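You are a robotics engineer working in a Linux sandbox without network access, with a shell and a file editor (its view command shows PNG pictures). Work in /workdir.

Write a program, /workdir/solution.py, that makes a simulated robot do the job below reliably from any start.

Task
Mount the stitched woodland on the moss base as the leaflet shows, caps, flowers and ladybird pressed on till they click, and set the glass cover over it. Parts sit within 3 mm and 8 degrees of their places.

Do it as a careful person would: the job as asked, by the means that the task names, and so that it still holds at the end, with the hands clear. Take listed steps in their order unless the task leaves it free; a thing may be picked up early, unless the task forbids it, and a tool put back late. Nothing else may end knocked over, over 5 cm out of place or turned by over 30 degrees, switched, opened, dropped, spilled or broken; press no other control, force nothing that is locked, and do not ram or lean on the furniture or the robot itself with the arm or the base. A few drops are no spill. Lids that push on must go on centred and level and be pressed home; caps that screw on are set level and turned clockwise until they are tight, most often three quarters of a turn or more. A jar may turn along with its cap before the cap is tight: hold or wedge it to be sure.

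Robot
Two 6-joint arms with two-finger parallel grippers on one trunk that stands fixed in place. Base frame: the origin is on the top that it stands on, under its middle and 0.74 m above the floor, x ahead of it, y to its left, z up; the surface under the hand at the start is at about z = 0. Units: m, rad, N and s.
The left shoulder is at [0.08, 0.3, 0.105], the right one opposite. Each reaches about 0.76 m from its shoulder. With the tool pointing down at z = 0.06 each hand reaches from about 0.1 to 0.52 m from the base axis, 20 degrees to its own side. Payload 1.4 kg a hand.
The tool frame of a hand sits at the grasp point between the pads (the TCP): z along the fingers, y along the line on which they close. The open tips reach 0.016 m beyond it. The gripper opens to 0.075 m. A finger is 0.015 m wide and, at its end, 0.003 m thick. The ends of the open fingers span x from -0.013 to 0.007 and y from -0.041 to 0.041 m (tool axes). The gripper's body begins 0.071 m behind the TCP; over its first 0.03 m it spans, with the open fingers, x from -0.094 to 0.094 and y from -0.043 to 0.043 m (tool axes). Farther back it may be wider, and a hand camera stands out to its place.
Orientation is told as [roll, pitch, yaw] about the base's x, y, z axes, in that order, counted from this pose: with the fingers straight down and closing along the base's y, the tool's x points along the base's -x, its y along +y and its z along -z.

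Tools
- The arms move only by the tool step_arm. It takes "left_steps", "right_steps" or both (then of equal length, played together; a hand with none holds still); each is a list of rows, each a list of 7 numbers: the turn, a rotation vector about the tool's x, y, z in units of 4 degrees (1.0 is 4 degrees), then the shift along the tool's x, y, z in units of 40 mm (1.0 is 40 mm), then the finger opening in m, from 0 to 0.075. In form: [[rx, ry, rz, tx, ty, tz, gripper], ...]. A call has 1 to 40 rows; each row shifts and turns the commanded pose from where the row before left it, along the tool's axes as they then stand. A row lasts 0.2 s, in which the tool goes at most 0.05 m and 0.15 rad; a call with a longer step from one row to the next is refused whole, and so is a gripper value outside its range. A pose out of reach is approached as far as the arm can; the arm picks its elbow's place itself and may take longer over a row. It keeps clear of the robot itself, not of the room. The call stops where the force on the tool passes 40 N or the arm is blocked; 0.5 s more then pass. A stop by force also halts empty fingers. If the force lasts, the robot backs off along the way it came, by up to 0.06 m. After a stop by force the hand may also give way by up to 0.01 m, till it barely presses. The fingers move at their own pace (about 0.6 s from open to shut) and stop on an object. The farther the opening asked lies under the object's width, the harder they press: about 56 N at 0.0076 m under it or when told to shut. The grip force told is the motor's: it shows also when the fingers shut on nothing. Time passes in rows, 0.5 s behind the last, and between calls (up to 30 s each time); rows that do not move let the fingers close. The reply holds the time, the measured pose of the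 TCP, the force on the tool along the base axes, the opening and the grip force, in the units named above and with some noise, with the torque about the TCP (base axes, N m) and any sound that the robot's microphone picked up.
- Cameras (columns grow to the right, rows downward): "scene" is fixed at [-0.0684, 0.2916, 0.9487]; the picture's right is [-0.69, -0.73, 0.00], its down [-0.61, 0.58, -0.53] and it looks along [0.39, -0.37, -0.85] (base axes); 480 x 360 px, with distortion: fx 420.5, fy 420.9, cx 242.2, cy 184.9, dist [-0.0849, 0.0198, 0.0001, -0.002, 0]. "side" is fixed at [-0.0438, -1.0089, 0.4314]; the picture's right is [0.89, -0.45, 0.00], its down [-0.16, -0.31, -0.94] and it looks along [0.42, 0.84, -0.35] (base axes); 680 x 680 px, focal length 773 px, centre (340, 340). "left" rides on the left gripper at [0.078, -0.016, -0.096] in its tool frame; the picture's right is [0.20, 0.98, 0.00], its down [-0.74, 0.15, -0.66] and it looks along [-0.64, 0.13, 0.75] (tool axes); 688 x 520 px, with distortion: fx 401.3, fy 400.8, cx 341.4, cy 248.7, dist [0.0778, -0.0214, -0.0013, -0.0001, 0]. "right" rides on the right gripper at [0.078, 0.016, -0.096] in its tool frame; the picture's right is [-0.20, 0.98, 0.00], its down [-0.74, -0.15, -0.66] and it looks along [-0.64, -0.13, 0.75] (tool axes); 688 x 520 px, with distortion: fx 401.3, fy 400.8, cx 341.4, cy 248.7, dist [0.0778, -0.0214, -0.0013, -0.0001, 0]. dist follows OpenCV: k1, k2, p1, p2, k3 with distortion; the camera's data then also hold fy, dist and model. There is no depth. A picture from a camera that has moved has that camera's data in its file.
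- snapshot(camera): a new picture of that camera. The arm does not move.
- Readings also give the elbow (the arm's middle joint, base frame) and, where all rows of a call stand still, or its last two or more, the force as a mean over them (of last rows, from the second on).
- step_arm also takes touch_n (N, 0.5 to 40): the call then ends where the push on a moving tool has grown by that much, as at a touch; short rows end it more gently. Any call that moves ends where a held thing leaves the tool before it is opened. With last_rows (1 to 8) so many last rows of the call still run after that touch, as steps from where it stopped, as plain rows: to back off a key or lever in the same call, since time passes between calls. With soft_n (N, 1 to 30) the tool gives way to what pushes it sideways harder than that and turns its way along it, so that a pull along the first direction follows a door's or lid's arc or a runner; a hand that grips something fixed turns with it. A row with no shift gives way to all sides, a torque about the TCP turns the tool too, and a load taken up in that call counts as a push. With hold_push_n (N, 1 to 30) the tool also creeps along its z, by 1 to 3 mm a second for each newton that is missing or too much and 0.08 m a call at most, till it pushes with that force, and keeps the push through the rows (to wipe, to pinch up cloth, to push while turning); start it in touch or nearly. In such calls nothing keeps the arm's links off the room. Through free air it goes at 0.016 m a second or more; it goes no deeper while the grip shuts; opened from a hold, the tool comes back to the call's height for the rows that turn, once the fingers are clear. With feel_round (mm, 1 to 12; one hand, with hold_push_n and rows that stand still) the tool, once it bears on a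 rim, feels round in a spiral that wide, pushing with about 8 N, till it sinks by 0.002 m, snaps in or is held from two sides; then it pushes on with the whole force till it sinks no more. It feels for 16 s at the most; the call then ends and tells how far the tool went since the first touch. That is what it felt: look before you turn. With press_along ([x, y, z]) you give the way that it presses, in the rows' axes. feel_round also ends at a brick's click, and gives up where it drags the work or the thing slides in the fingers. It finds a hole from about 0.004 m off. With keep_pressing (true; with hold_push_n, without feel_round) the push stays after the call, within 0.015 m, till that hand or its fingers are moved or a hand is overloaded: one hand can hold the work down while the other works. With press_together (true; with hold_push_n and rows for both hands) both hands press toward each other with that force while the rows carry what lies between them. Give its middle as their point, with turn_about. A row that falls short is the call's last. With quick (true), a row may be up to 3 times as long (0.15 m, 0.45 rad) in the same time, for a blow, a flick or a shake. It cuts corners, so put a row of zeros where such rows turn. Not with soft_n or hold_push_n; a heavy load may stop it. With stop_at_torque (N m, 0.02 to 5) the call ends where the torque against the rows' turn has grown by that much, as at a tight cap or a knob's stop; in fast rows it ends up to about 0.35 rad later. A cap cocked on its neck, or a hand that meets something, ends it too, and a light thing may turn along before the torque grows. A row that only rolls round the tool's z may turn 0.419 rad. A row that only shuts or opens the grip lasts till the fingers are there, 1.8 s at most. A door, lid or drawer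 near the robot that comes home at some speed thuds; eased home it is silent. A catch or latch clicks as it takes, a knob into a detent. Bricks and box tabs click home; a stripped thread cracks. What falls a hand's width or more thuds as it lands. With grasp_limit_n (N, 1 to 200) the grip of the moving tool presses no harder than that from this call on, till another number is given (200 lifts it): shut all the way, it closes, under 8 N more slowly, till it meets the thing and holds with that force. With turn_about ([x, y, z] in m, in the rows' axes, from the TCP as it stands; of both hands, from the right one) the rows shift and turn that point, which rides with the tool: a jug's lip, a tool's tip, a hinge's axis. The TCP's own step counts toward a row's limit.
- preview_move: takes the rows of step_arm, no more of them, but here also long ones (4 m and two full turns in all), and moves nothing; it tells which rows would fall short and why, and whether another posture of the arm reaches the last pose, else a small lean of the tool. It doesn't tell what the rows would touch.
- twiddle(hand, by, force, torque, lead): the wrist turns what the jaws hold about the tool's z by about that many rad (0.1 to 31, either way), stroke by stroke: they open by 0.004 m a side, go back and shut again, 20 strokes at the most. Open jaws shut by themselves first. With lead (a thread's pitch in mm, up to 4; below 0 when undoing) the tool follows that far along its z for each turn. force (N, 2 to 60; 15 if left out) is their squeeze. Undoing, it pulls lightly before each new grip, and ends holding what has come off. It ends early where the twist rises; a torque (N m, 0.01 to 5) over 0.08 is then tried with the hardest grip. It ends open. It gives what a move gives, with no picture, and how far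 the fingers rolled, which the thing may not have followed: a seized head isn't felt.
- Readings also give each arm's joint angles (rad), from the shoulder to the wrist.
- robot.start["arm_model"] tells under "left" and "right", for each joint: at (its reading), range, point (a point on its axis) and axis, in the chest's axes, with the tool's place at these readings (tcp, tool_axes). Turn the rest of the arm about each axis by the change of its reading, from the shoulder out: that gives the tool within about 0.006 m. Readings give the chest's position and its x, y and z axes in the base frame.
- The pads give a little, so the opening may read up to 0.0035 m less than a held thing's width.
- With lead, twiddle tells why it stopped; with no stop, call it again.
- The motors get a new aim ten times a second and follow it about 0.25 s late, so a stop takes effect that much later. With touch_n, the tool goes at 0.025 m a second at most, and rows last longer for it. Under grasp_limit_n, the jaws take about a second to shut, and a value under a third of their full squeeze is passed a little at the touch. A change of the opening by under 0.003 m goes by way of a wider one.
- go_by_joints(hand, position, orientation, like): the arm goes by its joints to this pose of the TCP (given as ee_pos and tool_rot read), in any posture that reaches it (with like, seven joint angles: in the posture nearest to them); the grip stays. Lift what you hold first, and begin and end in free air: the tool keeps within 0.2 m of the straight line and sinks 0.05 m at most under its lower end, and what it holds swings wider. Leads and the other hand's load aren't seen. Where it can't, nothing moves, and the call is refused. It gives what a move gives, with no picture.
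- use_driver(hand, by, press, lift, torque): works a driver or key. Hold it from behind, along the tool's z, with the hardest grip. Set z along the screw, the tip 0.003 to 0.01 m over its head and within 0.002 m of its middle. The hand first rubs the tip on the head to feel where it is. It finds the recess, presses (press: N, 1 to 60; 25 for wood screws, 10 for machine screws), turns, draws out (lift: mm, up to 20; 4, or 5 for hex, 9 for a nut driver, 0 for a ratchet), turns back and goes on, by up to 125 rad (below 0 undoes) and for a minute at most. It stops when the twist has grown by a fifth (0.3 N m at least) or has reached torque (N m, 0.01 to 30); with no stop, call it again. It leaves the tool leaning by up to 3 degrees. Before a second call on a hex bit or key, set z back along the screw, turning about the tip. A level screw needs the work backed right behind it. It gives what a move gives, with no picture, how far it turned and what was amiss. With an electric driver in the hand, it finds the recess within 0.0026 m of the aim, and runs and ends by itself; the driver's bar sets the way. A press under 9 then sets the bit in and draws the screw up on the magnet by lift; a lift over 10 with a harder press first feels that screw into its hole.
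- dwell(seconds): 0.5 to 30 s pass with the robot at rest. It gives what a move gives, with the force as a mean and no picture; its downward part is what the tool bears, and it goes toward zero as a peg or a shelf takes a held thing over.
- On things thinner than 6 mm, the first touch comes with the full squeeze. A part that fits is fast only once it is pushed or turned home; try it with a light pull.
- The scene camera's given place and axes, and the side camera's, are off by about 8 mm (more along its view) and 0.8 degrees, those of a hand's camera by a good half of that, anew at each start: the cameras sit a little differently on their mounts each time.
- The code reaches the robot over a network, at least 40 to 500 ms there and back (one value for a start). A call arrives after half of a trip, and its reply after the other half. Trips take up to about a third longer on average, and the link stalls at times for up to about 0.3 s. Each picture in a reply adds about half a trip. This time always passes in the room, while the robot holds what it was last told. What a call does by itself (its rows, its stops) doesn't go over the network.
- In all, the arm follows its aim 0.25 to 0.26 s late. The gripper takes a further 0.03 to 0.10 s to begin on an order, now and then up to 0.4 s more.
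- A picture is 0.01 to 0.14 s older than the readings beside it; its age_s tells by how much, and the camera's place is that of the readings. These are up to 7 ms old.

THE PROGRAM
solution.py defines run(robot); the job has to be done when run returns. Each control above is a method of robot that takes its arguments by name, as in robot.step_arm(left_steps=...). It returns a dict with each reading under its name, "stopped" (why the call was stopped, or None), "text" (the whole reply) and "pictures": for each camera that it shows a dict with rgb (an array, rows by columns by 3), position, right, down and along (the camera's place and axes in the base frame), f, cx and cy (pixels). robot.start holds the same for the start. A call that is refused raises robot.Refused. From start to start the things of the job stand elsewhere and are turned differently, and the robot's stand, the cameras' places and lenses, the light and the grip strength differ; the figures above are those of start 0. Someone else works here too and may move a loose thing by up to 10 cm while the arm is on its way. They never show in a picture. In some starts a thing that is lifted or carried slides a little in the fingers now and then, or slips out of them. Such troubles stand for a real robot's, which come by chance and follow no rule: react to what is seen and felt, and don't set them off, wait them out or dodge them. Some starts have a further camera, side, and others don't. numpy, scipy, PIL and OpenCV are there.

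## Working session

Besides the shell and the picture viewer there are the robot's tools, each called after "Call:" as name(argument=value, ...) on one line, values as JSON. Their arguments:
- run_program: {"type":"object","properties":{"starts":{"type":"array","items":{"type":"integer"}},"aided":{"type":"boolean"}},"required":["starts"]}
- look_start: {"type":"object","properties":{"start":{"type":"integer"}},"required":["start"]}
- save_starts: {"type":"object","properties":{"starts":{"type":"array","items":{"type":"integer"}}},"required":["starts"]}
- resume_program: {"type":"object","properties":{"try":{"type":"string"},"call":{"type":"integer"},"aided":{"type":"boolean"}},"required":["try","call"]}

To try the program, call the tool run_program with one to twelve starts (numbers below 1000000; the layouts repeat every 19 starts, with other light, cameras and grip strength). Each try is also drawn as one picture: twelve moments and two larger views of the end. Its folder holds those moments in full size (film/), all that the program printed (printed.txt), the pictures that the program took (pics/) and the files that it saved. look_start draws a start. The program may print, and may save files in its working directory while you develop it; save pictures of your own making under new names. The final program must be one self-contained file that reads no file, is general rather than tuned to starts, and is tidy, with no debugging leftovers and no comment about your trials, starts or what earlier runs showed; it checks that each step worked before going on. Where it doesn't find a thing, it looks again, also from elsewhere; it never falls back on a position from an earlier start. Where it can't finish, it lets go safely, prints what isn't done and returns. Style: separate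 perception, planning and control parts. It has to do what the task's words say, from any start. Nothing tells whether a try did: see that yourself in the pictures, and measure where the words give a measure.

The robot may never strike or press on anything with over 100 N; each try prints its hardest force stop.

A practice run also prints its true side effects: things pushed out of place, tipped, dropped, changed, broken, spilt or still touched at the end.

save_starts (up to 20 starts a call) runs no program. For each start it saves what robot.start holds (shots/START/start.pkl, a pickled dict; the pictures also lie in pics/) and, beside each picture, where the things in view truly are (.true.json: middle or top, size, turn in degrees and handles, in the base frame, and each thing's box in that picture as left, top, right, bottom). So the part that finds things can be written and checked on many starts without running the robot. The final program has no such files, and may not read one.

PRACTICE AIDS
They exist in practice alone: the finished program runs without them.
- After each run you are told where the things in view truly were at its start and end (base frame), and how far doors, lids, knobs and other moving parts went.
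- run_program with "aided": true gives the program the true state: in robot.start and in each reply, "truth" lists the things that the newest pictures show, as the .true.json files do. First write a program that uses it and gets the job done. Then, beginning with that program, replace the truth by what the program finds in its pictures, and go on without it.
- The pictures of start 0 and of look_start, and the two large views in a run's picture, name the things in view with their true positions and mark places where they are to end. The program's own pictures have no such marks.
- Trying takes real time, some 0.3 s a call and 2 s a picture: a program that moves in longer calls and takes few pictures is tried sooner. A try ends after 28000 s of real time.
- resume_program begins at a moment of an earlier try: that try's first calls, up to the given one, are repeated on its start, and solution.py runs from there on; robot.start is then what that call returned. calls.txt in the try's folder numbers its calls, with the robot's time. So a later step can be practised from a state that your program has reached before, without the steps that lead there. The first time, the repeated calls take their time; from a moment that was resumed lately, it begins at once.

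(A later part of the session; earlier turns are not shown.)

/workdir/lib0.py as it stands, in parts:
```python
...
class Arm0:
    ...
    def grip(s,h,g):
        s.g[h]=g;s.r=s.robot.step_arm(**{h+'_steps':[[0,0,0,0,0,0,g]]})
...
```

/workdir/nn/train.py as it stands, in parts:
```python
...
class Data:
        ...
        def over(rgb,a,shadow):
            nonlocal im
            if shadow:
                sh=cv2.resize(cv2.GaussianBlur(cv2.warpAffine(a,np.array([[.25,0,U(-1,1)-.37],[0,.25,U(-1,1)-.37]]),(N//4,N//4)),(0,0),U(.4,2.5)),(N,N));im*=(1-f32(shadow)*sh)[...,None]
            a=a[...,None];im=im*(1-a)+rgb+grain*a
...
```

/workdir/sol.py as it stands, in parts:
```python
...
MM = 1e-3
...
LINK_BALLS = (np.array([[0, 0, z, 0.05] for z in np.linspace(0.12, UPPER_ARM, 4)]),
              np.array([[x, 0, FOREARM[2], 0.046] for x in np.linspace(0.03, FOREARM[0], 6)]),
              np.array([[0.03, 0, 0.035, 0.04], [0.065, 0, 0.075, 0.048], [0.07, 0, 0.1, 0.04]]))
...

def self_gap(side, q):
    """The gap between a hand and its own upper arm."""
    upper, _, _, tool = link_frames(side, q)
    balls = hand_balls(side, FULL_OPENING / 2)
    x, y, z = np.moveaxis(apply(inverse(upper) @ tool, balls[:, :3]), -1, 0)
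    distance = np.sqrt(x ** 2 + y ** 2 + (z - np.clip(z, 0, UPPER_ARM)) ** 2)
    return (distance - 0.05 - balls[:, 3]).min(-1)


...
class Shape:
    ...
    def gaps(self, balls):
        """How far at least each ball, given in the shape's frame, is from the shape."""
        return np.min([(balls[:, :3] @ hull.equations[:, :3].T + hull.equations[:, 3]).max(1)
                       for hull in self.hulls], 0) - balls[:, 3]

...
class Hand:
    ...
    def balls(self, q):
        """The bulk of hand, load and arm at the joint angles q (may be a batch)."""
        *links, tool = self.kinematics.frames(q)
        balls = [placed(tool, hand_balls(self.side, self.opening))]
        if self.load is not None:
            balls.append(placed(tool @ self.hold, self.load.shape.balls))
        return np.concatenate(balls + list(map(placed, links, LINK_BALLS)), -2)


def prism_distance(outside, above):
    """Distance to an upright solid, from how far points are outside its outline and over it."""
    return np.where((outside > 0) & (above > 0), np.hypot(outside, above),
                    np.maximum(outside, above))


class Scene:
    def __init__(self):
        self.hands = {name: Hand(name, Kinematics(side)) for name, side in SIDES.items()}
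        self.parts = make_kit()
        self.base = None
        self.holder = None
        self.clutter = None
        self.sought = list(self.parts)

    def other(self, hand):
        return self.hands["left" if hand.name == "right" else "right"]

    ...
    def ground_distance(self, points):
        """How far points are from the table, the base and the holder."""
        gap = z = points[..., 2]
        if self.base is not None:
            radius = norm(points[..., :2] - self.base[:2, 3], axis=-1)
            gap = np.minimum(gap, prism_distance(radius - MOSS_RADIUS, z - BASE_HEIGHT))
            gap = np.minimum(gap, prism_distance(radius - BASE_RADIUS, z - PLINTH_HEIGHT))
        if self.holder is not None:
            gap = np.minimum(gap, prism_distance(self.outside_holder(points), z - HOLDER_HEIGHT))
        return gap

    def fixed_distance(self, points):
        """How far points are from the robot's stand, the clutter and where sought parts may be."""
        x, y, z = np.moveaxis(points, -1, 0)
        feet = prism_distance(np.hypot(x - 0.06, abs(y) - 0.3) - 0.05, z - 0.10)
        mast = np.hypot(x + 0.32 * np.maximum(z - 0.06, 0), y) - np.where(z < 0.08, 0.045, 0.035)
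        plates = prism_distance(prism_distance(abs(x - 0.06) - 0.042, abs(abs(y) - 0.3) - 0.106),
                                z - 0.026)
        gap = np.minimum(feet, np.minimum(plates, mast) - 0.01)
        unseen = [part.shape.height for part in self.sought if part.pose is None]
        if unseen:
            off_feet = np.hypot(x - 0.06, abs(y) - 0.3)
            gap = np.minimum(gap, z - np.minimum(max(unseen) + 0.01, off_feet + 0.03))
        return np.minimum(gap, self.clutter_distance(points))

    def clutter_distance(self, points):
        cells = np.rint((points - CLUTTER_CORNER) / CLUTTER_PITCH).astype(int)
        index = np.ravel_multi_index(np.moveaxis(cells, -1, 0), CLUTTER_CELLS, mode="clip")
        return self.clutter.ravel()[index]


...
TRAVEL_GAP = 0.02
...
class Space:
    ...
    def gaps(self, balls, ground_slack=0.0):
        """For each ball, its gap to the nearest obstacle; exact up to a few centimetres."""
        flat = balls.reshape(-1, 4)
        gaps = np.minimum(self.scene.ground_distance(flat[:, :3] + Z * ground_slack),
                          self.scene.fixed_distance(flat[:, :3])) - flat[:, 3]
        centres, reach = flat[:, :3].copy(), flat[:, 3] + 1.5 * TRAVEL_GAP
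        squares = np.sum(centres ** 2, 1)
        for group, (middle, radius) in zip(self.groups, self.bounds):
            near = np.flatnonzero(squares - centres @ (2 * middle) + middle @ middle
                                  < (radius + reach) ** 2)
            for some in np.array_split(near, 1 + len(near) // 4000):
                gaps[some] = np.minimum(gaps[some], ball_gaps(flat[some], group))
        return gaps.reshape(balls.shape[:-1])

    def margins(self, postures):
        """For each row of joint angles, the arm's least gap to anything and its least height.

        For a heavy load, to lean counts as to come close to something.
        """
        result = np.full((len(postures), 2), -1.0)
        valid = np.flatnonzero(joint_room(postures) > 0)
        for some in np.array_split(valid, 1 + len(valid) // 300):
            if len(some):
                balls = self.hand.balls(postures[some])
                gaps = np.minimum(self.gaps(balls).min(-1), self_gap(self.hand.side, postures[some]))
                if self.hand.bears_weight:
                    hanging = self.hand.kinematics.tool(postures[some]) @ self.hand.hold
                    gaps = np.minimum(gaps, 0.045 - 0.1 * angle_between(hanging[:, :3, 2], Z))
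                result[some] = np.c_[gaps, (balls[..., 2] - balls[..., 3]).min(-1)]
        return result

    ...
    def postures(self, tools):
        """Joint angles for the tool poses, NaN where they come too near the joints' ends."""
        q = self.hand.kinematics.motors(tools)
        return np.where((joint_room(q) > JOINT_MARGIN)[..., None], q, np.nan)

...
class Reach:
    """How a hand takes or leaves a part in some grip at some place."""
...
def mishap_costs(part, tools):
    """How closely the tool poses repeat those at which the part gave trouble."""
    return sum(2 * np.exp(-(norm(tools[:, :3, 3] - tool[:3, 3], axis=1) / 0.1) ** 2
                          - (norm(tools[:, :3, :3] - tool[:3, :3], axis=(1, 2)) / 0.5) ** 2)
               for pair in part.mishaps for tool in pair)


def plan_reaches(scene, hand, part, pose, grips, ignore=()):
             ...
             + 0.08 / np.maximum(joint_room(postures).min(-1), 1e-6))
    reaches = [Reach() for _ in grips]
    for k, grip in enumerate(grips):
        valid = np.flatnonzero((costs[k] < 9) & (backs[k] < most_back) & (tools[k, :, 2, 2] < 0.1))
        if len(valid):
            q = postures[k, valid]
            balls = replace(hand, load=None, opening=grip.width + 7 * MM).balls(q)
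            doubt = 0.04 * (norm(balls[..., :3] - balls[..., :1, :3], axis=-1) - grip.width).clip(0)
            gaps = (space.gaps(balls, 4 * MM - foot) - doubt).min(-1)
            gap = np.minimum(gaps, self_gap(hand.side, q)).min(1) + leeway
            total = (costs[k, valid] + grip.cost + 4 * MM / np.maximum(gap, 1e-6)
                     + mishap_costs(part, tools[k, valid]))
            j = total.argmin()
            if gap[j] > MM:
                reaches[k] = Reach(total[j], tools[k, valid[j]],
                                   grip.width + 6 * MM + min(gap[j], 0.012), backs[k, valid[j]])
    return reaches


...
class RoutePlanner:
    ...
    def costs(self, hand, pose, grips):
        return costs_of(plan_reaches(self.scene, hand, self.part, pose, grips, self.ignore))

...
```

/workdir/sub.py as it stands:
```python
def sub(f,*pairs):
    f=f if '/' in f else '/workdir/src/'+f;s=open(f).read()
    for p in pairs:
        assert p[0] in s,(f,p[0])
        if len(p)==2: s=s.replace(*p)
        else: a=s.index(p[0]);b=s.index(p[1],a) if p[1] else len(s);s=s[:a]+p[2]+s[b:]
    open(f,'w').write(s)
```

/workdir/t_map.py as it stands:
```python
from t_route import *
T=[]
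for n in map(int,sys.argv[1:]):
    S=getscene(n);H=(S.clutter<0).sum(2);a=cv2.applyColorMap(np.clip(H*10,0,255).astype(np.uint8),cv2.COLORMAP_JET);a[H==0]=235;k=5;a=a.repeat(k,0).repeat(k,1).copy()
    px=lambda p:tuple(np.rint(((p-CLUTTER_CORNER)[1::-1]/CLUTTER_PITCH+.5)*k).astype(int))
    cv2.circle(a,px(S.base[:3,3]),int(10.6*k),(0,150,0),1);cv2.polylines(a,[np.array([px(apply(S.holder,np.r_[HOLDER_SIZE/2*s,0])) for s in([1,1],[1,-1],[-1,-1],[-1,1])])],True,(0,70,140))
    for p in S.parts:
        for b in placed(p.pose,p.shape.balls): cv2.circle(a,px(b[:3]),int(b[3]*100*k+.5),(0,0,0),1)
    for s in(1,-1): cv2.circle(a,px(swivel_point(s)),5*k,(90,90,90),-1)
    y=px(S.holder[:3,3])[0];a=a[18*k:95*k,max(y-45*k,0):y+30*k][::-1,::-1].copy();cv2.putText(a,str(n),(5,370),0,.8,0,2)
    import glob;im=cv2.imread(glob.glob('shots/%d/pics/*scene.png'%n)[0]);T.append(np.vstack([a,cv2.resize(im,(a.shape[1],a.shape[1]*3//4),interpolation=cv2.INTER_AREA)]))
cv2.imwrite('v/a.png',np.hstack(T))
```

```bash
cd /workdir && cat src/75_watching.py; cat t_route.py t_inf.py; cat nn/chain3.sh; cat devrun.py
```

```text
# =============================================================================================
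# Control: looking for things with the hands' cameras
# =============================================================================================

# Postures of the left arm, high over everything, in which its camera covers the table.
SURVEY = np.array([(swivel, *rest) for swivels, rest in (
    ((0.75, 1.5), (-0.12, 1.44, 1.45, 0, 0)),
    ((1.35, 0.6, -0.15, -0.9), (0.03, 1.28, 1.45, -0.7, -1.65)),
    ((0, -0.75), (-0.12, 1.44, 1.45, 0, 0)),
    ((-1.3, -0.55, 0.2, 0.95), (-0.08, 1.45, 1.42, 0.85, 1.7))) for swivel in swivels])


def liking_for(elevation, others):
    """Rates lines of sight: short, near the elevation, and across the other ones."""
    def liking(lines):
        alike = abs(unit(lines) @ unit(np.reshape(others, (-1, 3))).T) ** 3
        return (-4 * norm(lines, axis=1) - 1.5 * abs(np.arcsin(unit(lines)[:, 2]) - elevation)
                - alike.max(1, initial=0) - 0.2 * alike.sum(1))
    return liking


class Watcher:
    """Keeps the scene true to what the cameras see."""

    def __init__(self, scene, arms):
        self.scene, self.arms = scene, arms
        self.moss = None

    def survey(self):
        """Calibrates the arms and finds everything."""
        scene, views, tips = self.scene, [], []
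        scene.set_clutter(unknown_clutter())
        for arm in self.arms:
            arm.follow([arm.aim - [0, 0.5, 0.05, 0, 0, 0]])
            tips.append(arm.look())
            self.arms.park(arm)
            tips.append(arm.look())
        for arm in self.arms:
            arm.set_fingers(0)
            own = list(self.sweep(arm))
            arm.hand.balance = colour_balance([view.rgb for view in own])
            for view in own:
                view.balance = arm.hand.balance
            views += own
        self.calibrate(views, tips)
        scene.holder = find_holder(views)
        scene.set_clutter(map_clutter(views))
        self.seek(scene.parts, views)
        scene.set_clutter(map_clutter(views))

    def sweep(self, arm):
        for q in mirrored(arm.side, SURVEY):
            self.arms.go(arm, q)
            yield arm.look()

    def calibrate(self, views, tips):
        """Looks at the empty base from many sides and fits the errors of both arms."""
        near = guess_place(views, BASE, BASE_HEIGHT, BASE_RADIUS)
        if near is None:
            raise Trouble("the moss base is not in sight")
        calibration = Calibration()
        for view in views:
            calibration.add(view, near)
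        for arm in self.arms:
            arm.set_fingers(FULL_OPENING)
            lines = []
            while len(lines) < (6 if calibration.sightings(arm.name) >= 5 else 12) and \
                    self.arms.aim_camera(arm, near[None], liking_for(0.9, lines), (0.2, 0.6)):
                views.append(arm.look())
                tips.append(views[-1])
                calibration.add(views[-1], near)
                lines.append(views[-1].eye - near)
            arm.set_fingers(0)
            self.arms.park(arm)
        if not all(map(calibration.sightings, SIDES)):
            raise Trouble("the sockets of the moss base are not in sight")
        calibration.finish(tips)
        self.scene.base, self.moss = calibration.base, learn_moss(calibration)
        for arm in self.arms:
            arm.hand.kinematics = calibration.arms[arm.name]
        for view in views:
            view.shed()

    def look_at(self, point, views, distances=(0.2, 0.6)):
        """A new view of the point, from another side than the views; None if there is none."""
        lines = [view.eye - point for view in views if view.material_at(view.project(point)) != ROBOT]
        for arm in sorted(self.arms, key=lambda arm: norm(point - swivel_point(arm.side))):
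            if arm.hand.load is None and self.arms.aim_camera(arm, point[None] + 0.02 * Z,
                                                              liking_for(1.0, lines), distances):
                return arm.look()
        return None

    def seek(self, parts, views, near=None, patience=14):
        """Looks about until the parts are found and seen from sides that differ enough."""
        scene, tried = self.scene, []
        scene.sought = parts
        while True:
            for part in parts:
                part.pose = None
            hints = find_parts(scene, parts, views, 0.52 - 0.015 * len(tried)) if views else []
            parts = [part for part in parts
                     if part.pose is None or not is_well_seen(part, views)]
            if not parts or len(tried) >= patience:
                break
            hints += [part.middle for part in parts if part.pose is not None]
            for _ in range(1 if hints else 2):
                tried.append(next_place(scene, views, hints, tried, near))
                view = self.look_at(tried[-1], views)
                views += [view.shed()] if view else []
        scene.sought = []

    def seek_again(self, part):
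        """Looks for a lost part, beginning where it last was."""
        self.seek([part], [], None if part.pose is None else part.middle * [1, 1, 0])
        part.mounted = self.scene.is_seated(part)

    def confirm(self, part, view):
        """Refits a resting part in a new view."""
        shape = self.scene.exposed(part.shape, part.pose)
        seen = fit_pose(shape, [view], part.pose, NEARLY_KNOWN)
        if agreement(shape, [view], seen) < 0.35:
            raise Lost(f"the {part.name} is not where it was", part)
        part.pose = seen

    def check_on(self, part):
        """Goes to see whether a resting part is still there."""
        view = self.look_at(part.pose[:3, 3], [], (0.25, 0.6))
        if view:
            self.confirm(part, view)

    def check_seated(self, part, view):
        """Makes sure that a part that has been let go sits in its place."""
        shape, view.doubt = part.shape.without_peg, 0.3
        doubt = HANGING if shape.kind == "cover" else IN_SEAT
        seat = part.shape.nearest_alike(self.scene.seat(part), part.pose)
        part.pose = fit_pose(shape, [view], seat, doubt, seat, (4, 2, 1.5))
        part.mounted = self.scene.is_seated(part) and (
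            part.clicked or agreement(shape, [view], part.pose) > 0.22)
        if not part.mounted:
            raise Lost(f"the {part.name} does not sit in its place", part)
        part.pose = fit_pose(shape, [view], seat, doubt * [1, 1, 0.05, 1, 1, 1], seat, (3, 1.5))

    def seek_base(self):
        """Finds the base anew, after it has been moved."""
        scene, views, near = self.scene, [], self.scene.base[:3, 3]
        for _ in range(6):
            view = self.look_at(near, views, (0.3, 0.6))
            if view:
                views.append(view)
                place = guess_place(views, BASE, BASE_HEIGHT, BASE_RADIUS)
                near = near if place is None else place
                pose = locate_base(view, shift(near) @ turn_z(heading(scene.base)), self.moss)
                if pose is not None:
                    return scene.move_base(pose)
        raise BaseMoved("the moss base is not in sight")

    def watch_base(self, arm):
        """A view of the base, whose pose it brings up to date."""
        view = arm.look()
        pose = locate_base(view, self.scene.base, self.moss)
        if pose is not None:
            self.scene.move_base(pose)
        elif not may_show_base(view, self.scene.base):
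            raise BaseMoved("the moss base is not where it was")
        return view

    def measure_load(self, hand, views):
        """Refits how the load lies in the hand, unless the views show it too poorly for that."""
        part, believed = hand.load, hand.tool @ hand.hold
        for view in views:
            view.doubt = 8.0 if len(views) > 1 and view.hand != hand.name else 0.1
        pose, score = fit_held(hand, views)
        needed = min(0.75 * hand.certainty, agreement(part.shape, views, believed) + 0.2)
        if score > max(needed, 0.2):
            hand.hold, hand.certainty = inverse(hand.tool) @ pose, score
        elif is_absent(part.shape, views, believed):
            raise Slipped(f"the {part.name} has slipped in the {hand.name} hand")
        part.pose = hand.tool @ hand.hold

    def measure_cover(self, hand, view):
        """Refits, in a view from the other hand, how the cover hangs in this one."""
        cover = hand.load
        pose = fit_pose(cover.shape, [view], hand.tool @ hand.hold, HANGING,
                        reaches=(16, 12, 8, 4, 2, 2))
        if agreement(cover.shape, [view], pose) < 0.2:
            raise Slipped("the cover does not hang as it should")
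        cover.pose, hand.hold = pose, inverse(hand.tool) @ pose


from dev0 import *
def getscene(n):
    import glob;fs=glob.glob('/workdir/cache/%d.pkl'%n)+glob.glob('/workdir/runs/014_start%d/cache.pkl'%n)
    if fs:
        from rl import scene_of
        S=scene_of(pickle.load(open(fs[0],'rb')));S.sought=[]
        for h in S.hands.values(): h.q=mirrored(h.side,PARKED)
        for p,k in zip(S.parts,KIT): p.shape=k.shape
        return S
    d=pickle.load(open('/workdir/tmp/scene%d.pkl'%n,'rb'));S=Scene();S.base=d['base'];S.holder=d['holder'];H=d['H'];H[:25]=0;H=np.minimum(H,leaflet_slope(H>0));H[93:]=.45;S.set_clutter(H)
    for h in SIDES: S.hands[h].kinematics=d['arms'][h];S.hands[h].q=np.array([.7*SIDES[h],-.3,1.35,1.3,0,0])
    for p,k in zip(S.parts,KIT): p.pose=d['poses'].get(p.name);p.shape=k.shape
    S.sought=[];return S
KIT=make_kit()
def gs(g): return '%d/%d/%d'%(g.width/MM,apply(g.pose,Z*.009)[2]/MM+.5,np.round(np.arctan2(g.pose[2,0],-g.pose[2,2])/DEG))
if __name__=='__main__':
  for n in map(int,sys.argv[1:]):
    S=getscene(n);rng=np.random.default_rng(0);t=time.process_time();print(n,end=': ')
    for p in S.parts:
        if p.pose is not None:
            P=RoutePlanner(S,p,rng);r=P.plan()
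            if r.cost==np.inf: print('\n ',p.name,'INF',np.array([P.costs(h,x,P.grips).min() for x in(p.pose,S.seat(p)) for h in S.hands.values()]).round(1),p.middle.round(2),'alone %.1f'%RoutePlanner(S,p,rng,S.parts[S.parts.index(p):]).plan().cost,end='; ')
            elif r.cost>4: print(p.name,r.hand.name[0],'hand' if r.takers else 'set' if r.spot is not None else '',gs(r.grip),'%.1f'%r.cost,end='; ')
        p.pose=S.seat(p)
    print('cpu %.0f'%(time.process_time()-t))
"""t_inf.py layout:part ... why no pick"""
from t_route import *
for a in sys.argv[1:]:
    n,nm=a.split(':');S=getscene(int(n));p=S.part(nm.replace('_',' '))
    for o in S.parts[:S.parts.index(p)]: o.pose=S.seat(o)
    sh=p.shape;G=grips_of(sh);print(a,p.pose[:3,3].round(3),p.pose[:3,2].round(2),'holder %.0f'%(S.outside_holder(apply(p.pose,sh.corners)).min()/MM))
    for h in S.hands.values():
        sp=Space.at_best(S,h,S.parts[S.parts.index(p):]);out=[];foot=S.ground_distance(apply(p.pose,sh.corners)).min()
        for g in G:
            T=p.pose@sh.spins(True)@g.pose;hs=S.ground_distance(apply(T,finger_corners(g.width+8*MM)));back=np.maximum(foot-hs.min(1),0)/np.maximum(-T[:,2,2],.1);T=T@shift(-Z*back[:,None])
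            q=h.kinematics.motors(np.stack([T,T@g.retreat,shift(sh.lift)@T],1));room=joint_room(q).min(1)
            for j in np.flatnonzero((joint_room(q[:,0])>0)&(back<.008)&(T[:,2,2]<.1)):
                qq=q[j][~np.isnan(q[j,:,0])];b=replace(h,opening=g.width+7*MM).balls(qq);gr=S.ground_distance(b[...,:3]+Z*(4*MM-foot))-b[...,3];cl=S.clutter_distance(b[...,:3])-b[...,3];fx=S.fixed_distance(b[...,:3])-b[...,3];sg=self_gap(h.side,qq).min();al=sp.gaps(b,4*MM-foot).min()
                out.append((min(al,sg,(room[j]-.05)/10,.0066-back[j]),'%s room %.2f/%.2f back %.1f ground %.1f(%d) clutter %.0f fixed %.0f(%d) self %.0f all %.0f'%(gs(g),joint_room(q[j,0]),room[j],back[j]/MM,gr.min()/MM,gr.min(0).argmin(),cl.min()/MM,fx.min()/MM,fx.min(0).argmin(),sg/MM,al/MM)))
        for o in sorted(out)[::-1][:2]: print('   ',h.name[0],o[1])
cd /workdir
export SOLDIR=/workdir/frozen3 OMP_NUM_THREADS=1 OPENBLAS_NUM_THREADS=1
for s in 13 0 2 9 10 11 18 6; do THR=2.5 timeout 1500 python3 nn/lab3.py nn/real5.u8 17 $s; cp v/lab.png v/lab17_$s.png; done
for s in 16 5 1 3 4 6 7 12 14 17; do THR=10 timeout 1500 python3 nn/lab3.py nn/real5.u8 16 $s 90; cp v/lab.png v/lab16_$s.png; done
echo labelled
"""tracing wrapper round sol.py for practice runs"""
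from dev0 import *
import shutil,sol,copy,functools,traceback
ST=dict(n=0,clock=0.,depth=0,job=None,truth=None,views=[],calls=[],f=None,tag='',save=True,robot=None)
def tr(*a):
    if ST['f'] is None: ST['f']=open('trace.txt','a',buffering=1)
    print('%4d %6.1f %5.0f'%(ST['n'],ST['clock'],time.process_time()),' '*ST['depth'],*a,file=ST['f'])
def mm(v): return np.round(np.asarray(v)/MM,1)
def ps(T): return '%s r%s'%(mm(T[:3,3]),np.round(turn_vector(T)/DEG,1))
T0=time.time()
class Cap(Exception): pass
class Rob:
    def __init__(s,robot): s.robot=robot;s.Refused=robot.Refused;s.start=robot.start;ST['truth']=robot.start.get('truth');ST['robot']=s
    def __getattr__(s,k):
        def f(**a):
            ST['n']+=1
            if time.time()-T0>ST.get('cap',20)*60 or os.path.exists('/workdir/STOP'): raise Cap()
            try: r=getattr(s.robot,k)(**a)
            except s.Refused as e: tr('REFUSED',k,str(e)[:200]);raise
            if r.get('truth'): ST['truth']=r['truth']
            ST['clock']=r.get('clock',ST['clock'])
            if k!='snapshot':
                ST['reply']=r
                ST['calls'].append((ST['n'],k,a,{x:y for x,y in r.items() if x not in('pictures','truth')}))
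                extra=[l for l in r['text'].splitlines() if not re.match(r'(left|right)_|clock|chest',l)]
                if r.get('stopped') or any(re.search('sound|hear|click|thud|reach|left the|slid|leant',l) for l in extra): tr('!!',k,r.get('stopped'),' | '.join(extra)[:300])
            return r
        return f
def traced(cls,name,show=lambda *a,**k:'',after=None):
    old=getattr(cls,name)
    @functools.wraps(old)
    def f(*a,**k):
        tr('>',name,show(*a,**k));ST['depth']+=1;tag=ST['tag'];ST['tag']=tag+'/'+name
        try:
            r=old(*a,**k)
            if after: tr('=',after(r,*a,**k))
            return r
        except Exception as e: tr('X',name,type(e).__name__,e);raise
        finally: ST['depth']-=1;ST['tag']=tag
    setattr(cls,name,f)
def noted(cls,name,after):
    old=getattr(cls,name)
    @functools.wraps(old)
    def f(*a,**k):
        r=old(*a,**k);tr(name,after(r,*a,**k));return r
    setattr(cls,name,f)
def state(S):
    return dict(base=S.base,holder=S.holder,poses={p.name:None if p.pose is None else p.pose.copy() for p in S.parts},mounted=[p.name for p in S.parts if p.mounted],
        hands={n:dict(q=h.q,opening=h.opening,load=h.load and h.load.name,hold=h.hold,grip=h.grip,errors=h.kinematics.errors,balance=h.balance) for n,h in S.hands.items()})
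_look=Arm.look
def look(s):
    v=_look(s);k=v.k=len(ST['views']);c=copy.copy(v);c.rgb=None
    if ST['save']: os.makedirs('v',exist_ok=True);cv2.imwrite('v/%03d.png'%k,v.rgb[...,::-1],[cv2.IMWRITE_PNG_COMPRESSION,1])
    ST['views'].append(dict(v=c,tag=ST['tag'],n=ST['n'],truth=ST['truth'],state=state(ST['job'].scene)));tr('look',s.name,'#%d'%k)
    with open('views.pkl','ab') as f: pickle.dump(ST['views'][-1],f)
    return v
Arm.look=look
def rs(r): return 'cost %.1f %s %s %s%s%s'%(r.cost,r.hand and r.hand.name,r.grip and gs(r.grip),'pick ' if r.pick else '','spot ' if r.spot is not None else '','takers' if r.takers else '')
def gs(g): return '%d/%d/%d'%(g.width/MM,apply(g.pose,Z*.011)[2]/MM+.5,np.round(np.arctan2(g.pose[2,0],-g.pose[2,2])/DEG))
def frc(a): return 'F%s w%.1f'%(np.array(ST['reply'][a.name+'_contact_force']),a.hand.opening/MM)
exec(open('/workdir/traces.py').read())
def cache_name(): return '/workdir/cache/%d.pkl'%startno()
def save_cache(job):
    S=job.scene;os.makedirs('/workdir/cache',exist_ok=True)
    pickle.dump(dict(state(S),clutter=S.clutter.astype('f2'),moss=job.watcher.moss),open(cache_name(),'wb'))
def restore(S,d):
    S.base,S.holder=d['base'],d['holder']
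    if 'clutter' in d: S.clutter=d['clutter'].astype('f4')
    for p in S.parts: p.pose=d['poses'][p.name];p.mounted=p.name in d['mounted']
    for n,h in S.hands.items(): h.kinematics=Kinematics(h.side,d['hands'][n]['errors']);h.balance=d['hands'][n]['balance']
_init=Job.__init__
def init(s,robot): _init(s,robot);ST['job']=s
Job.__init__=init
_survey=Watcher.survey
def survey(s):
    if ST.get('cached') and os.path.exists(cache_name()):
        d=pickle.load(open(cache_name(),'rb'));s.scene.set_clutter(unknown_clutter())
        for arm in s.arms: arm.follow([arm.aim-[0,.5,.05,0,0,0]]);s.arms.park(arm)
        restore(s.scene,d);s.moss=d['moss'];s.scene.sought=[]
    else: _survey(s);save_cache(ST['job'])
    shutil.copy(cache_name(),'cache.pkl')
    tr('missing',[p.name for p in s.scene.parts if p.pose is None])
Watcher.survey=survey
def wrap_run(robot,f=None,**o):
    ST.update(o)
    try: (f or sol.run)(Rob(robot))
    except Cap: print('CAP')
    except Exception: tr(traceback.format_exc());print(traceback.format_exc()[-400:])
    finally: pickle.dump(dict(calls=ST['calls'],state=state(ST['job'].scene)),open('end.pkl','wb'));import resource;print('cpu %.0f views %d rss %d'%(time.process_time(),len(ST['views']),resource.getrusage(0).ru_maxrss/1024))
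def _pr(*a):
    tr('PRINT',*a);ST['np']=ST.get('np',0)+1
    if ST['np']<=5 or not a[0].startswith('Setback'): print(str(a[0])[:110])
    if ST['np']>40: raise Cap()
sol.print=_pr
```

```bash
cd /workdir && grep -n "fixed_distance\|self_gap" src/*.py *.py | grep -v "^sol.py" | cut -c1-140; cat sub.py; cat > tmp/e.py <<'EOF'
import sys;sys.path.insert(0,'/workdir')
from sub import sub
sub('20_arm_model.py',('''def self_gap(side, q):''','''def prism_distance(outside, above):
    """Distance to an upright solid, from how far points are outside its outline and over it."""
    return np.where((outside > 0) & (above > 0), np.hypot(outside, above),
                    np.maximum(outside, above))


def stand_distance(points):
    """How far points are from the zone round its own stand that the robot keeps out of."""
    x, y, z = np.moveaxis(points, -1, 0)
    feet = prism_distance(np.hypot(x - 0.06, abs(y) - 0.3) - 0.05, z - 0.10)
    mast = np.hypot(x + 0.32 * np.maximum(z - 0.06, 0), y) - np.where(z < 0.08, 0.045, 0.035)
    plates = prism_distance(prism_distance(abs(x - 0.06) - 0.042, abs(abs(y) - 0.3) - 0.106),
                            z - 0.026)
    return np.minimum(feet, np.minimum(plates, mast) - 0.01)


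def self_gap(side, q):'''))
sub('35_scene.py',('def prism_distance','class Scene:',''),
('''    def fixed_distance(self, points):''','''        unseen = [''','''    def stranger_distance(self, points):
        """How far points are from the clutter and from where sought parts may be."""
        gap = self.clutter_distance(points)
'''),
('''            off_feet = np.hypot(x - 0.06, abs(y) - 0.3)''','''            x, y, z = np.moveaxis(points, -1, 0)
            off_feet = np.hypot(x - 0.06, abs(y) - 0.3)'''),
('''        return np.minimum(gap, self.clutter_distance(points))''','''        return gap'''),
('''        return np.concatenate(balls + list(map(placed, links, LINK_BALLS)), -2)
''','''        return np.concatenate(balls + list(map(placed, links, LINK_BALLS)), -2)

    def own_gap(self, q, balls):
        """The gap to its own upper arm and to the stand, which the robot itself watches over."""
        return np.minimum(self_gap(self.side, q),
                          (stand_distance(balls[..., :3]) - balls[..., 3]).min(-1))
'''))
sub('60_paths.py',('self.scene.fixed_distance','self.scene.stranger_distance'),
('''                gaps = np.minimum(self.gaps(balls).min(-1), self_gap(self.hand.side, postures[some]))''',
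'''                gaps = np.minimum(self.gaps(balls).min(-1), self.hand.own_gap(postures[some], balls))'''))
sub('62_grips.py',('''            gaps = (space.gaps(balls, 4 * MM - foot) - doubt).min(-1)''','''                reaches[k] = Reach''','''            gap = (space.gaps(balls, 4 * MM - foot) - doubt).min((1, 2)) + leeway
            cramp = np.maximum(1 - hand.own_gap(q, balls).min(1) / 0.02, 0)
            total = (costs[k, valid] + grip.cost + 4 * MM / np.maximum(gap, 1e-6) + 4 * cramp ** 2
                     + mishap_costs(part, tools[k, valid]))
            total[(gap < MM) | (cramp > 1.7)] = np.inf
            j = total.argmin()
            if total[j] < np.inf:
'''),
('''        if not np.isnan(postures[k]).any() \\
                and space.gaps(hand.balls(postures[k]), 0.03).min() > TRAVEL_GAP:
            return Reach(0.0, tools[k], opening)''','''        if not np.isnan(postures[k]).any():
            balls = hand.balls(postures[k])
            if min(space.gaps(balls, 0.03).min(), *hand.own_gap(postures[k], balls)) > TRAVEL_GAP:
                return Reach(0.0, tools[k], opening)'''))
EOF
python3 tmp/e.py && python3 build.py && sed -i 's/S.fixed_distance/stand_distance/' t_inf.py && timeout 550 python3 t_route.py $(seq 0 18)
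```

```text
src/20_arm_model.py:169:def self_gap(side, q):
src/35_scene.py:150:    def fixed_distance(self, points):
src/60_paths.py:59:                          self.scene.fixed_distance(flat[:, :3])) - flat[:, 3]
src/60_paths.py:79:                gaps = np.minimum(self.gaps(balls).min(-1), self_gap(self.hand.side, postures[some]))
src/62_grips.py:117:            gap = np.minimum(gaps, self_gap(hand.side, q)).min(1) + leeway
t4.py:14:  for Q,t in R[:8]: print(self_gap(1,Q).min().round(3),t[:500])
t5.py:6:    if m: q=Q[int(m.group(1))];g=sp.gaps(h.balls(q));F.append((self_gap(1,q).round(3),g.min().round(3),g.argmin(),q,forward(1,q)[:3,
t_hit.py:11:    G={'ground':S.ground_distance(B[:,:3])-B[:,3],'fixed':S.fixed_distance(B[:,:3])-B[:,3],'other':ball_gaps(B,o.balls(o.q))}
t_hit.py:13:    print('   self %.0f'%(self_gap(h.side,h.q)/MM),[(k,round(g.min()/MM),mm(apply(inverse(h.tool),B[g.argmin(),:3])).round().tol
t_inf.py:13:                qq=q[j][~np.isnan(q[j,:,0])];b=replace(h,opening=g.width+7*MM).balls(qq);gr=S.ground_distance(b[...,:3]+Z*(4*MM-
t_meet.py:7:    return np.array([feet.min(),mast.min(),pl.min(),ot.min(),self_gap(SIDES[h],q)])/MM,[feet.argmin(),mast.argmin(),pl.argmin(),
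topmap.py:7:    im[S.ground_distance(g)<0]=(120,150,180);im[S.fixed_distance(g)<0]=130
def sub(f,*pairs):
    f=f if '/' in f else '/workdir/src/'+f;s=open(f).read()
    for p in pairs:
        assert p[0] in s,(f,p[0])
        if len(p)==2: s=s.replace(*p)
        else: a=s.index(p[0]);b=s.index(p[1],a) if p[1] else len(s);s=s[:a]+p[2]+s[b:]
    open(f,'w').write(s)
0: snail l  13/27/-20 4.3; tall fern l hand 29/37/-70 15.7; short fern l hand 20/15/100 7.5; cpu 9
1: outer acorn l  19/22/40 6.5; short stalk l hand 13/31/-125 13.4; short fern l hand 29/37/-80 15.2; cpu 8
2: 
  tall fern INF [2.7 inf 0.7 inf] [0.59 0.22 0.01] alone inf; 
  short fern INF [inf inf 0.9 inf] [ 0.47 -0.06  0.  ] alone inf; 
  yellow cap INF [inf inf 0.6 1.1] [ 0.47 -0.24  0.01] alone inf; brown cap r set 42/9/-20 6.6; ladybird r set 18/9/30 9.4; cpu 7
3: snail l  19/28/10 7.3; tall fern l hand 14/2/80 9.8; short fern l hand 20/15/110 7.7; ladybird l  18/9/20 4.1; cpu 5
4: tall fern r hand 29/37/-100 10.3; short fern l hand 20/15/-100 7.7; ladybird l  18/9/-20 6.5; cpu 8
5: tall fern l hand 20/15/-110 11.8; short fern l hand 20/18/60 14.9; blue flower l hand 28/9/180 6.9; ladybird r  18/9/20 4.5; cpu 8
6: snail l hand 14/2/80 7.6; tall fern l hand 20/15/-100 7.7; short fern l hand 20/15/-100 7.9; 
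  red cap INF [inf inf 0.6 0.5] [ 0.14 -0.32  0.01] alone 5.6; cpu 8
7: outer acorn l hand 8/2/80 10.2; snail l hand 14/1/100 17.1; tall fern l hand 20/15/90 9.1; short fern l hand 29/37/80 10.5; white flower l  28/13/20 6.1; ladybird r  18/9/20 5.0; cpu 8
8: snail l  19/28/0 5.2; tall fern r hand 14/2/100 8.6; short fern l hand 14/2/90 9.0; blue flower l set 28/13/-20 5.8; ladybird r  18/9/20 4.5; cpu 5
9: snail l  19/28/10 5.2; short stalk l set 13/31/40 10.2; medium stalk l  13/51/30 12.3; tall fern l hand 20/15/100 8.3; short fern l hand 20/15/90 7.3; blue flower l set 28/13/-10 5.4; cpu 7
10: 
  snail INF [inf inf 0.6 0.6] [0.14 0.3  0.02] alone 19.6; tall fern l hand 20/15/-100 8.2; short fern l hand 20/15/-110 8.2; short stem l  13/39/20 9.0; cpu 7
11: 
  tall fern INF [inf inf 0.9 inf] [0.61 0.73 0.  ] alone inf; short fern l hand 29/37/-100 14.3; cpu 5
12: inner acorn l  19/22/-50 8.4; outer acorn l hand 19/22/-110 13.2; 
  snail INF [inf inf 0.6 inf] [0.54 0.61 0.02] alone inf; 
  tall fern INF [1.3 inf 0.6 2.9] [0.07 0.49 0.  ] alone inf; 
  short fern INF [2.9 inf 0.7 3.1] [0.54 0.53 0.  ] alone inf; blue flower l  28/13/20 4.1; cpu 12
13: tall fern l hand 29/37/-90 13.8; short fern l hand 20/15/100 11.9; yellow cap l  34/9/-30 6.4; cpu 6
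14: tall fern l hand 14/2/100 15.1; short fern l hand 20/15/-110 7.9; cpu 5
15: tall fern l hand 29/37/-90 15.7; 
  short fern INF [inf inf 0.7 0.7] [0.58 0.57 0.01] alone inf; short stem l  13/39/20 4.2; cpu 5
16: inner acorn l  19/22/-30 4.1; outer acorn r hand 8/2/80 10.6; snail l hand 14/2/80 8.1; tall fern l hand 29/37/80 13.0; short fern l hand 14/2/80 9.4; blue flower l set 28/13/0 5.3; red cap r  52/9/10 12.6; cpu 6
17: snail l  13/27/-30 4.6; tall fern l hand 20/15/90 7.7; short fern l hand 20/15/100 7.2; ladybird r  18/9/30 4.2; cpu 4
18: 
  outer acorn INF [inf inf 0.9 1.4] [0.57 0.52 0.02] alone inf; 
  snail INF [inf inf 0.6 1.2] [0.32 0.73 0.02] alone inf; tall fern l hand 20/18/60 14.3; 
  short fern INF [inf inf 0.8 1.2] [0.52 0.6  0.  ] alone 11.5; cpu 6
```

```bash
cd /workdir && timeout 550 python3 t_inf.py 2:tall_fern 2:short_fern 2:yellow_cap 11:tall_fern 12:snail 15:short_fern 18:outer_acorn 18:snail 18:short_fern 10:snail; python3 t_map.py 2 18 11 15
```

```text
2:tall_fern [0.551 0.189 0.008] [ 0.77  0.64 -0.07] holder 89
    l 20/15/-100 room 0.40/0.28 back 2.7 ground 4.3(0) clutter 20 fixed 53(63) self 177 all 4
    l 29/37/-110 room 0.28/0.12 back 3.6 ground 4.3(0) clutter 3 fixed 51(63) self 174 all 3
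    r 14/2/-160 room 0.65/0.62 back 6.2 ground -36.6(62) clutter -28 fixed 44(63) self 212 all -37
    r 20/14/-160 room 0.51/0.47 back 4.9 ground -40.5(62) clutter -25 fixed 42(63) self 211 all -40
2:short_fern [ 0.441 -0.032  0.008] [ 0.8  -0.6  -0.08] holder 162
    l 20/15/-110 room 0.24/0.06 back 3.1 ground 2.1(26) clutter 38 fixed 48(63) self 124 all -3
    l 20/15/-110 room 0.19/-0.02 back 5.2 ground 1.1(26) clutter 46 fixed 47(63) self 115 all 1
    r 20/18/-125 room 0.55/0.45 back 4.8 ground 0.8(26) clutter -10 fixed 55(63) self 184 all -10
    r 20/14/-125 room 0.55/0.45 back 4.5 ground -0.4(26) clutter -10 fixed 55(63) self 184 all -10
2:yellow_cap [ 0.472 -0.24  -0.   ] [ 0. -0.  1.] holder 360
    l 34/8/-50 room 0.18/0.10 back 1.7 ground -6.8(62) clutter 47 fixed 45(63) self 203 all -7
    l 34/8/-50 room 0.13/0.04 back 1.8 ground -14.9(62) clutter 45 fixed 45(63) self 202 all -15
    r 34/9/30 room 0.43/0.32 back 0.0 ground 5.3(1) clutter 11 fixed 56(63) self 178 all 5
    r 34/9/30 room 0.29/0.29 back 0.0 ground 5.3(1) clutter 5 fixed 61(63) self 188 all 5
11:tall_fern [0.584 0.693 0.004] [ 0.54  0.84 -0.06] holder 130
    l 14/2/-140 room 0.42/0.34 back 6.7 ground 4.8(0) clutter -20 fixed 47(63) self 204 all -20
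    l 20/18/-140 room 0.04/-1.00 back 6.1 ground nan(0) clutter -20 fixed nan(0) self nan all nan
12:snail [ 0.542  0.612 -0.   ] [-0. -0.  1.] holder 97
    l 13/27/-40 room 0.00/-1.00 back 0.0 ground nan(0) clutter -14 fixed nan(0) self nan all nan
    l 13/27/-50 room 0.38/0.28 back 0.0 ground 15.1(62) clutter -24 fixed 49(63) self 195 all -24
15:short_fern [0.572 0.614 0.007] [ 0.25 -0.97 -0.04] holder 121
18:outer_acorn [ 0.57   0.518 -0.003] [-0.  0.  1.] holder 104
    l 19/22/30 room 0.08/0.08 back 0.0 ground 10.2(20) clutter -2 fixed 49(63) self 181 all -2
    l 19/22/20 room 0.06/0.06 back 0.0 ground 17.9(22) clutter -2 fixed 47(63) self 170 all -2
18:snail [ 0.322  0.731 -0.002] [ 0. -0.  1.] holder 38
    l 13/27/40 room 0.01/-1.00 back 0.0 ground nan(0) clutter 48 fixed nan(0) self nan all nan
    l 13/27/10 room 0.04/-1.00 back 0.0 ground nan(0) clutter 20 fixed nan(0) self nan all nan
18:short_fern [0.49  0.573 0.005] [ 0.68  0.73 -0.07] holder 29
    l 20/15/-110 room 0.03/-1.00 back 4.2 ground nan(0) clutter 62 fixed nan(0) self nan all nan
    l 20/14/-125 room 0.85/0.78 back 3.4 ground 4.4(21) clutter 64 fixed 56(63) self 197 all 4
10:snail [0.142 0.305 0.001] [0. 0. 1.] holder 51
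    l 19/28/20 room 0.38/0.25 back 0.0 ground 24.4(1) clutter 119 fixed 3(38) self -12 all 24
    l 13/27/50 room 0.21/0.11 back 0.0 ground -11.8(50) clutter 22 fixed 21(0) self -11 all -12
    r 19/28/-80 room 0.68/0.63 back 0.0 ground -56.1(62) clutter 119 fixed -24(62) self 204 all -56
    r 19/28/-80 room 0.67/0.62 back 0.0 ground -56.1(62) clutter 119 fixed -18(62) self 203 all -56/workdir/sol.py:753: RuntimeWarning: invalid value encountered in cast
  cells = np.rint((points - CLUTTER_CORNER) / CLUTTER_PITCH).astype(int)
```

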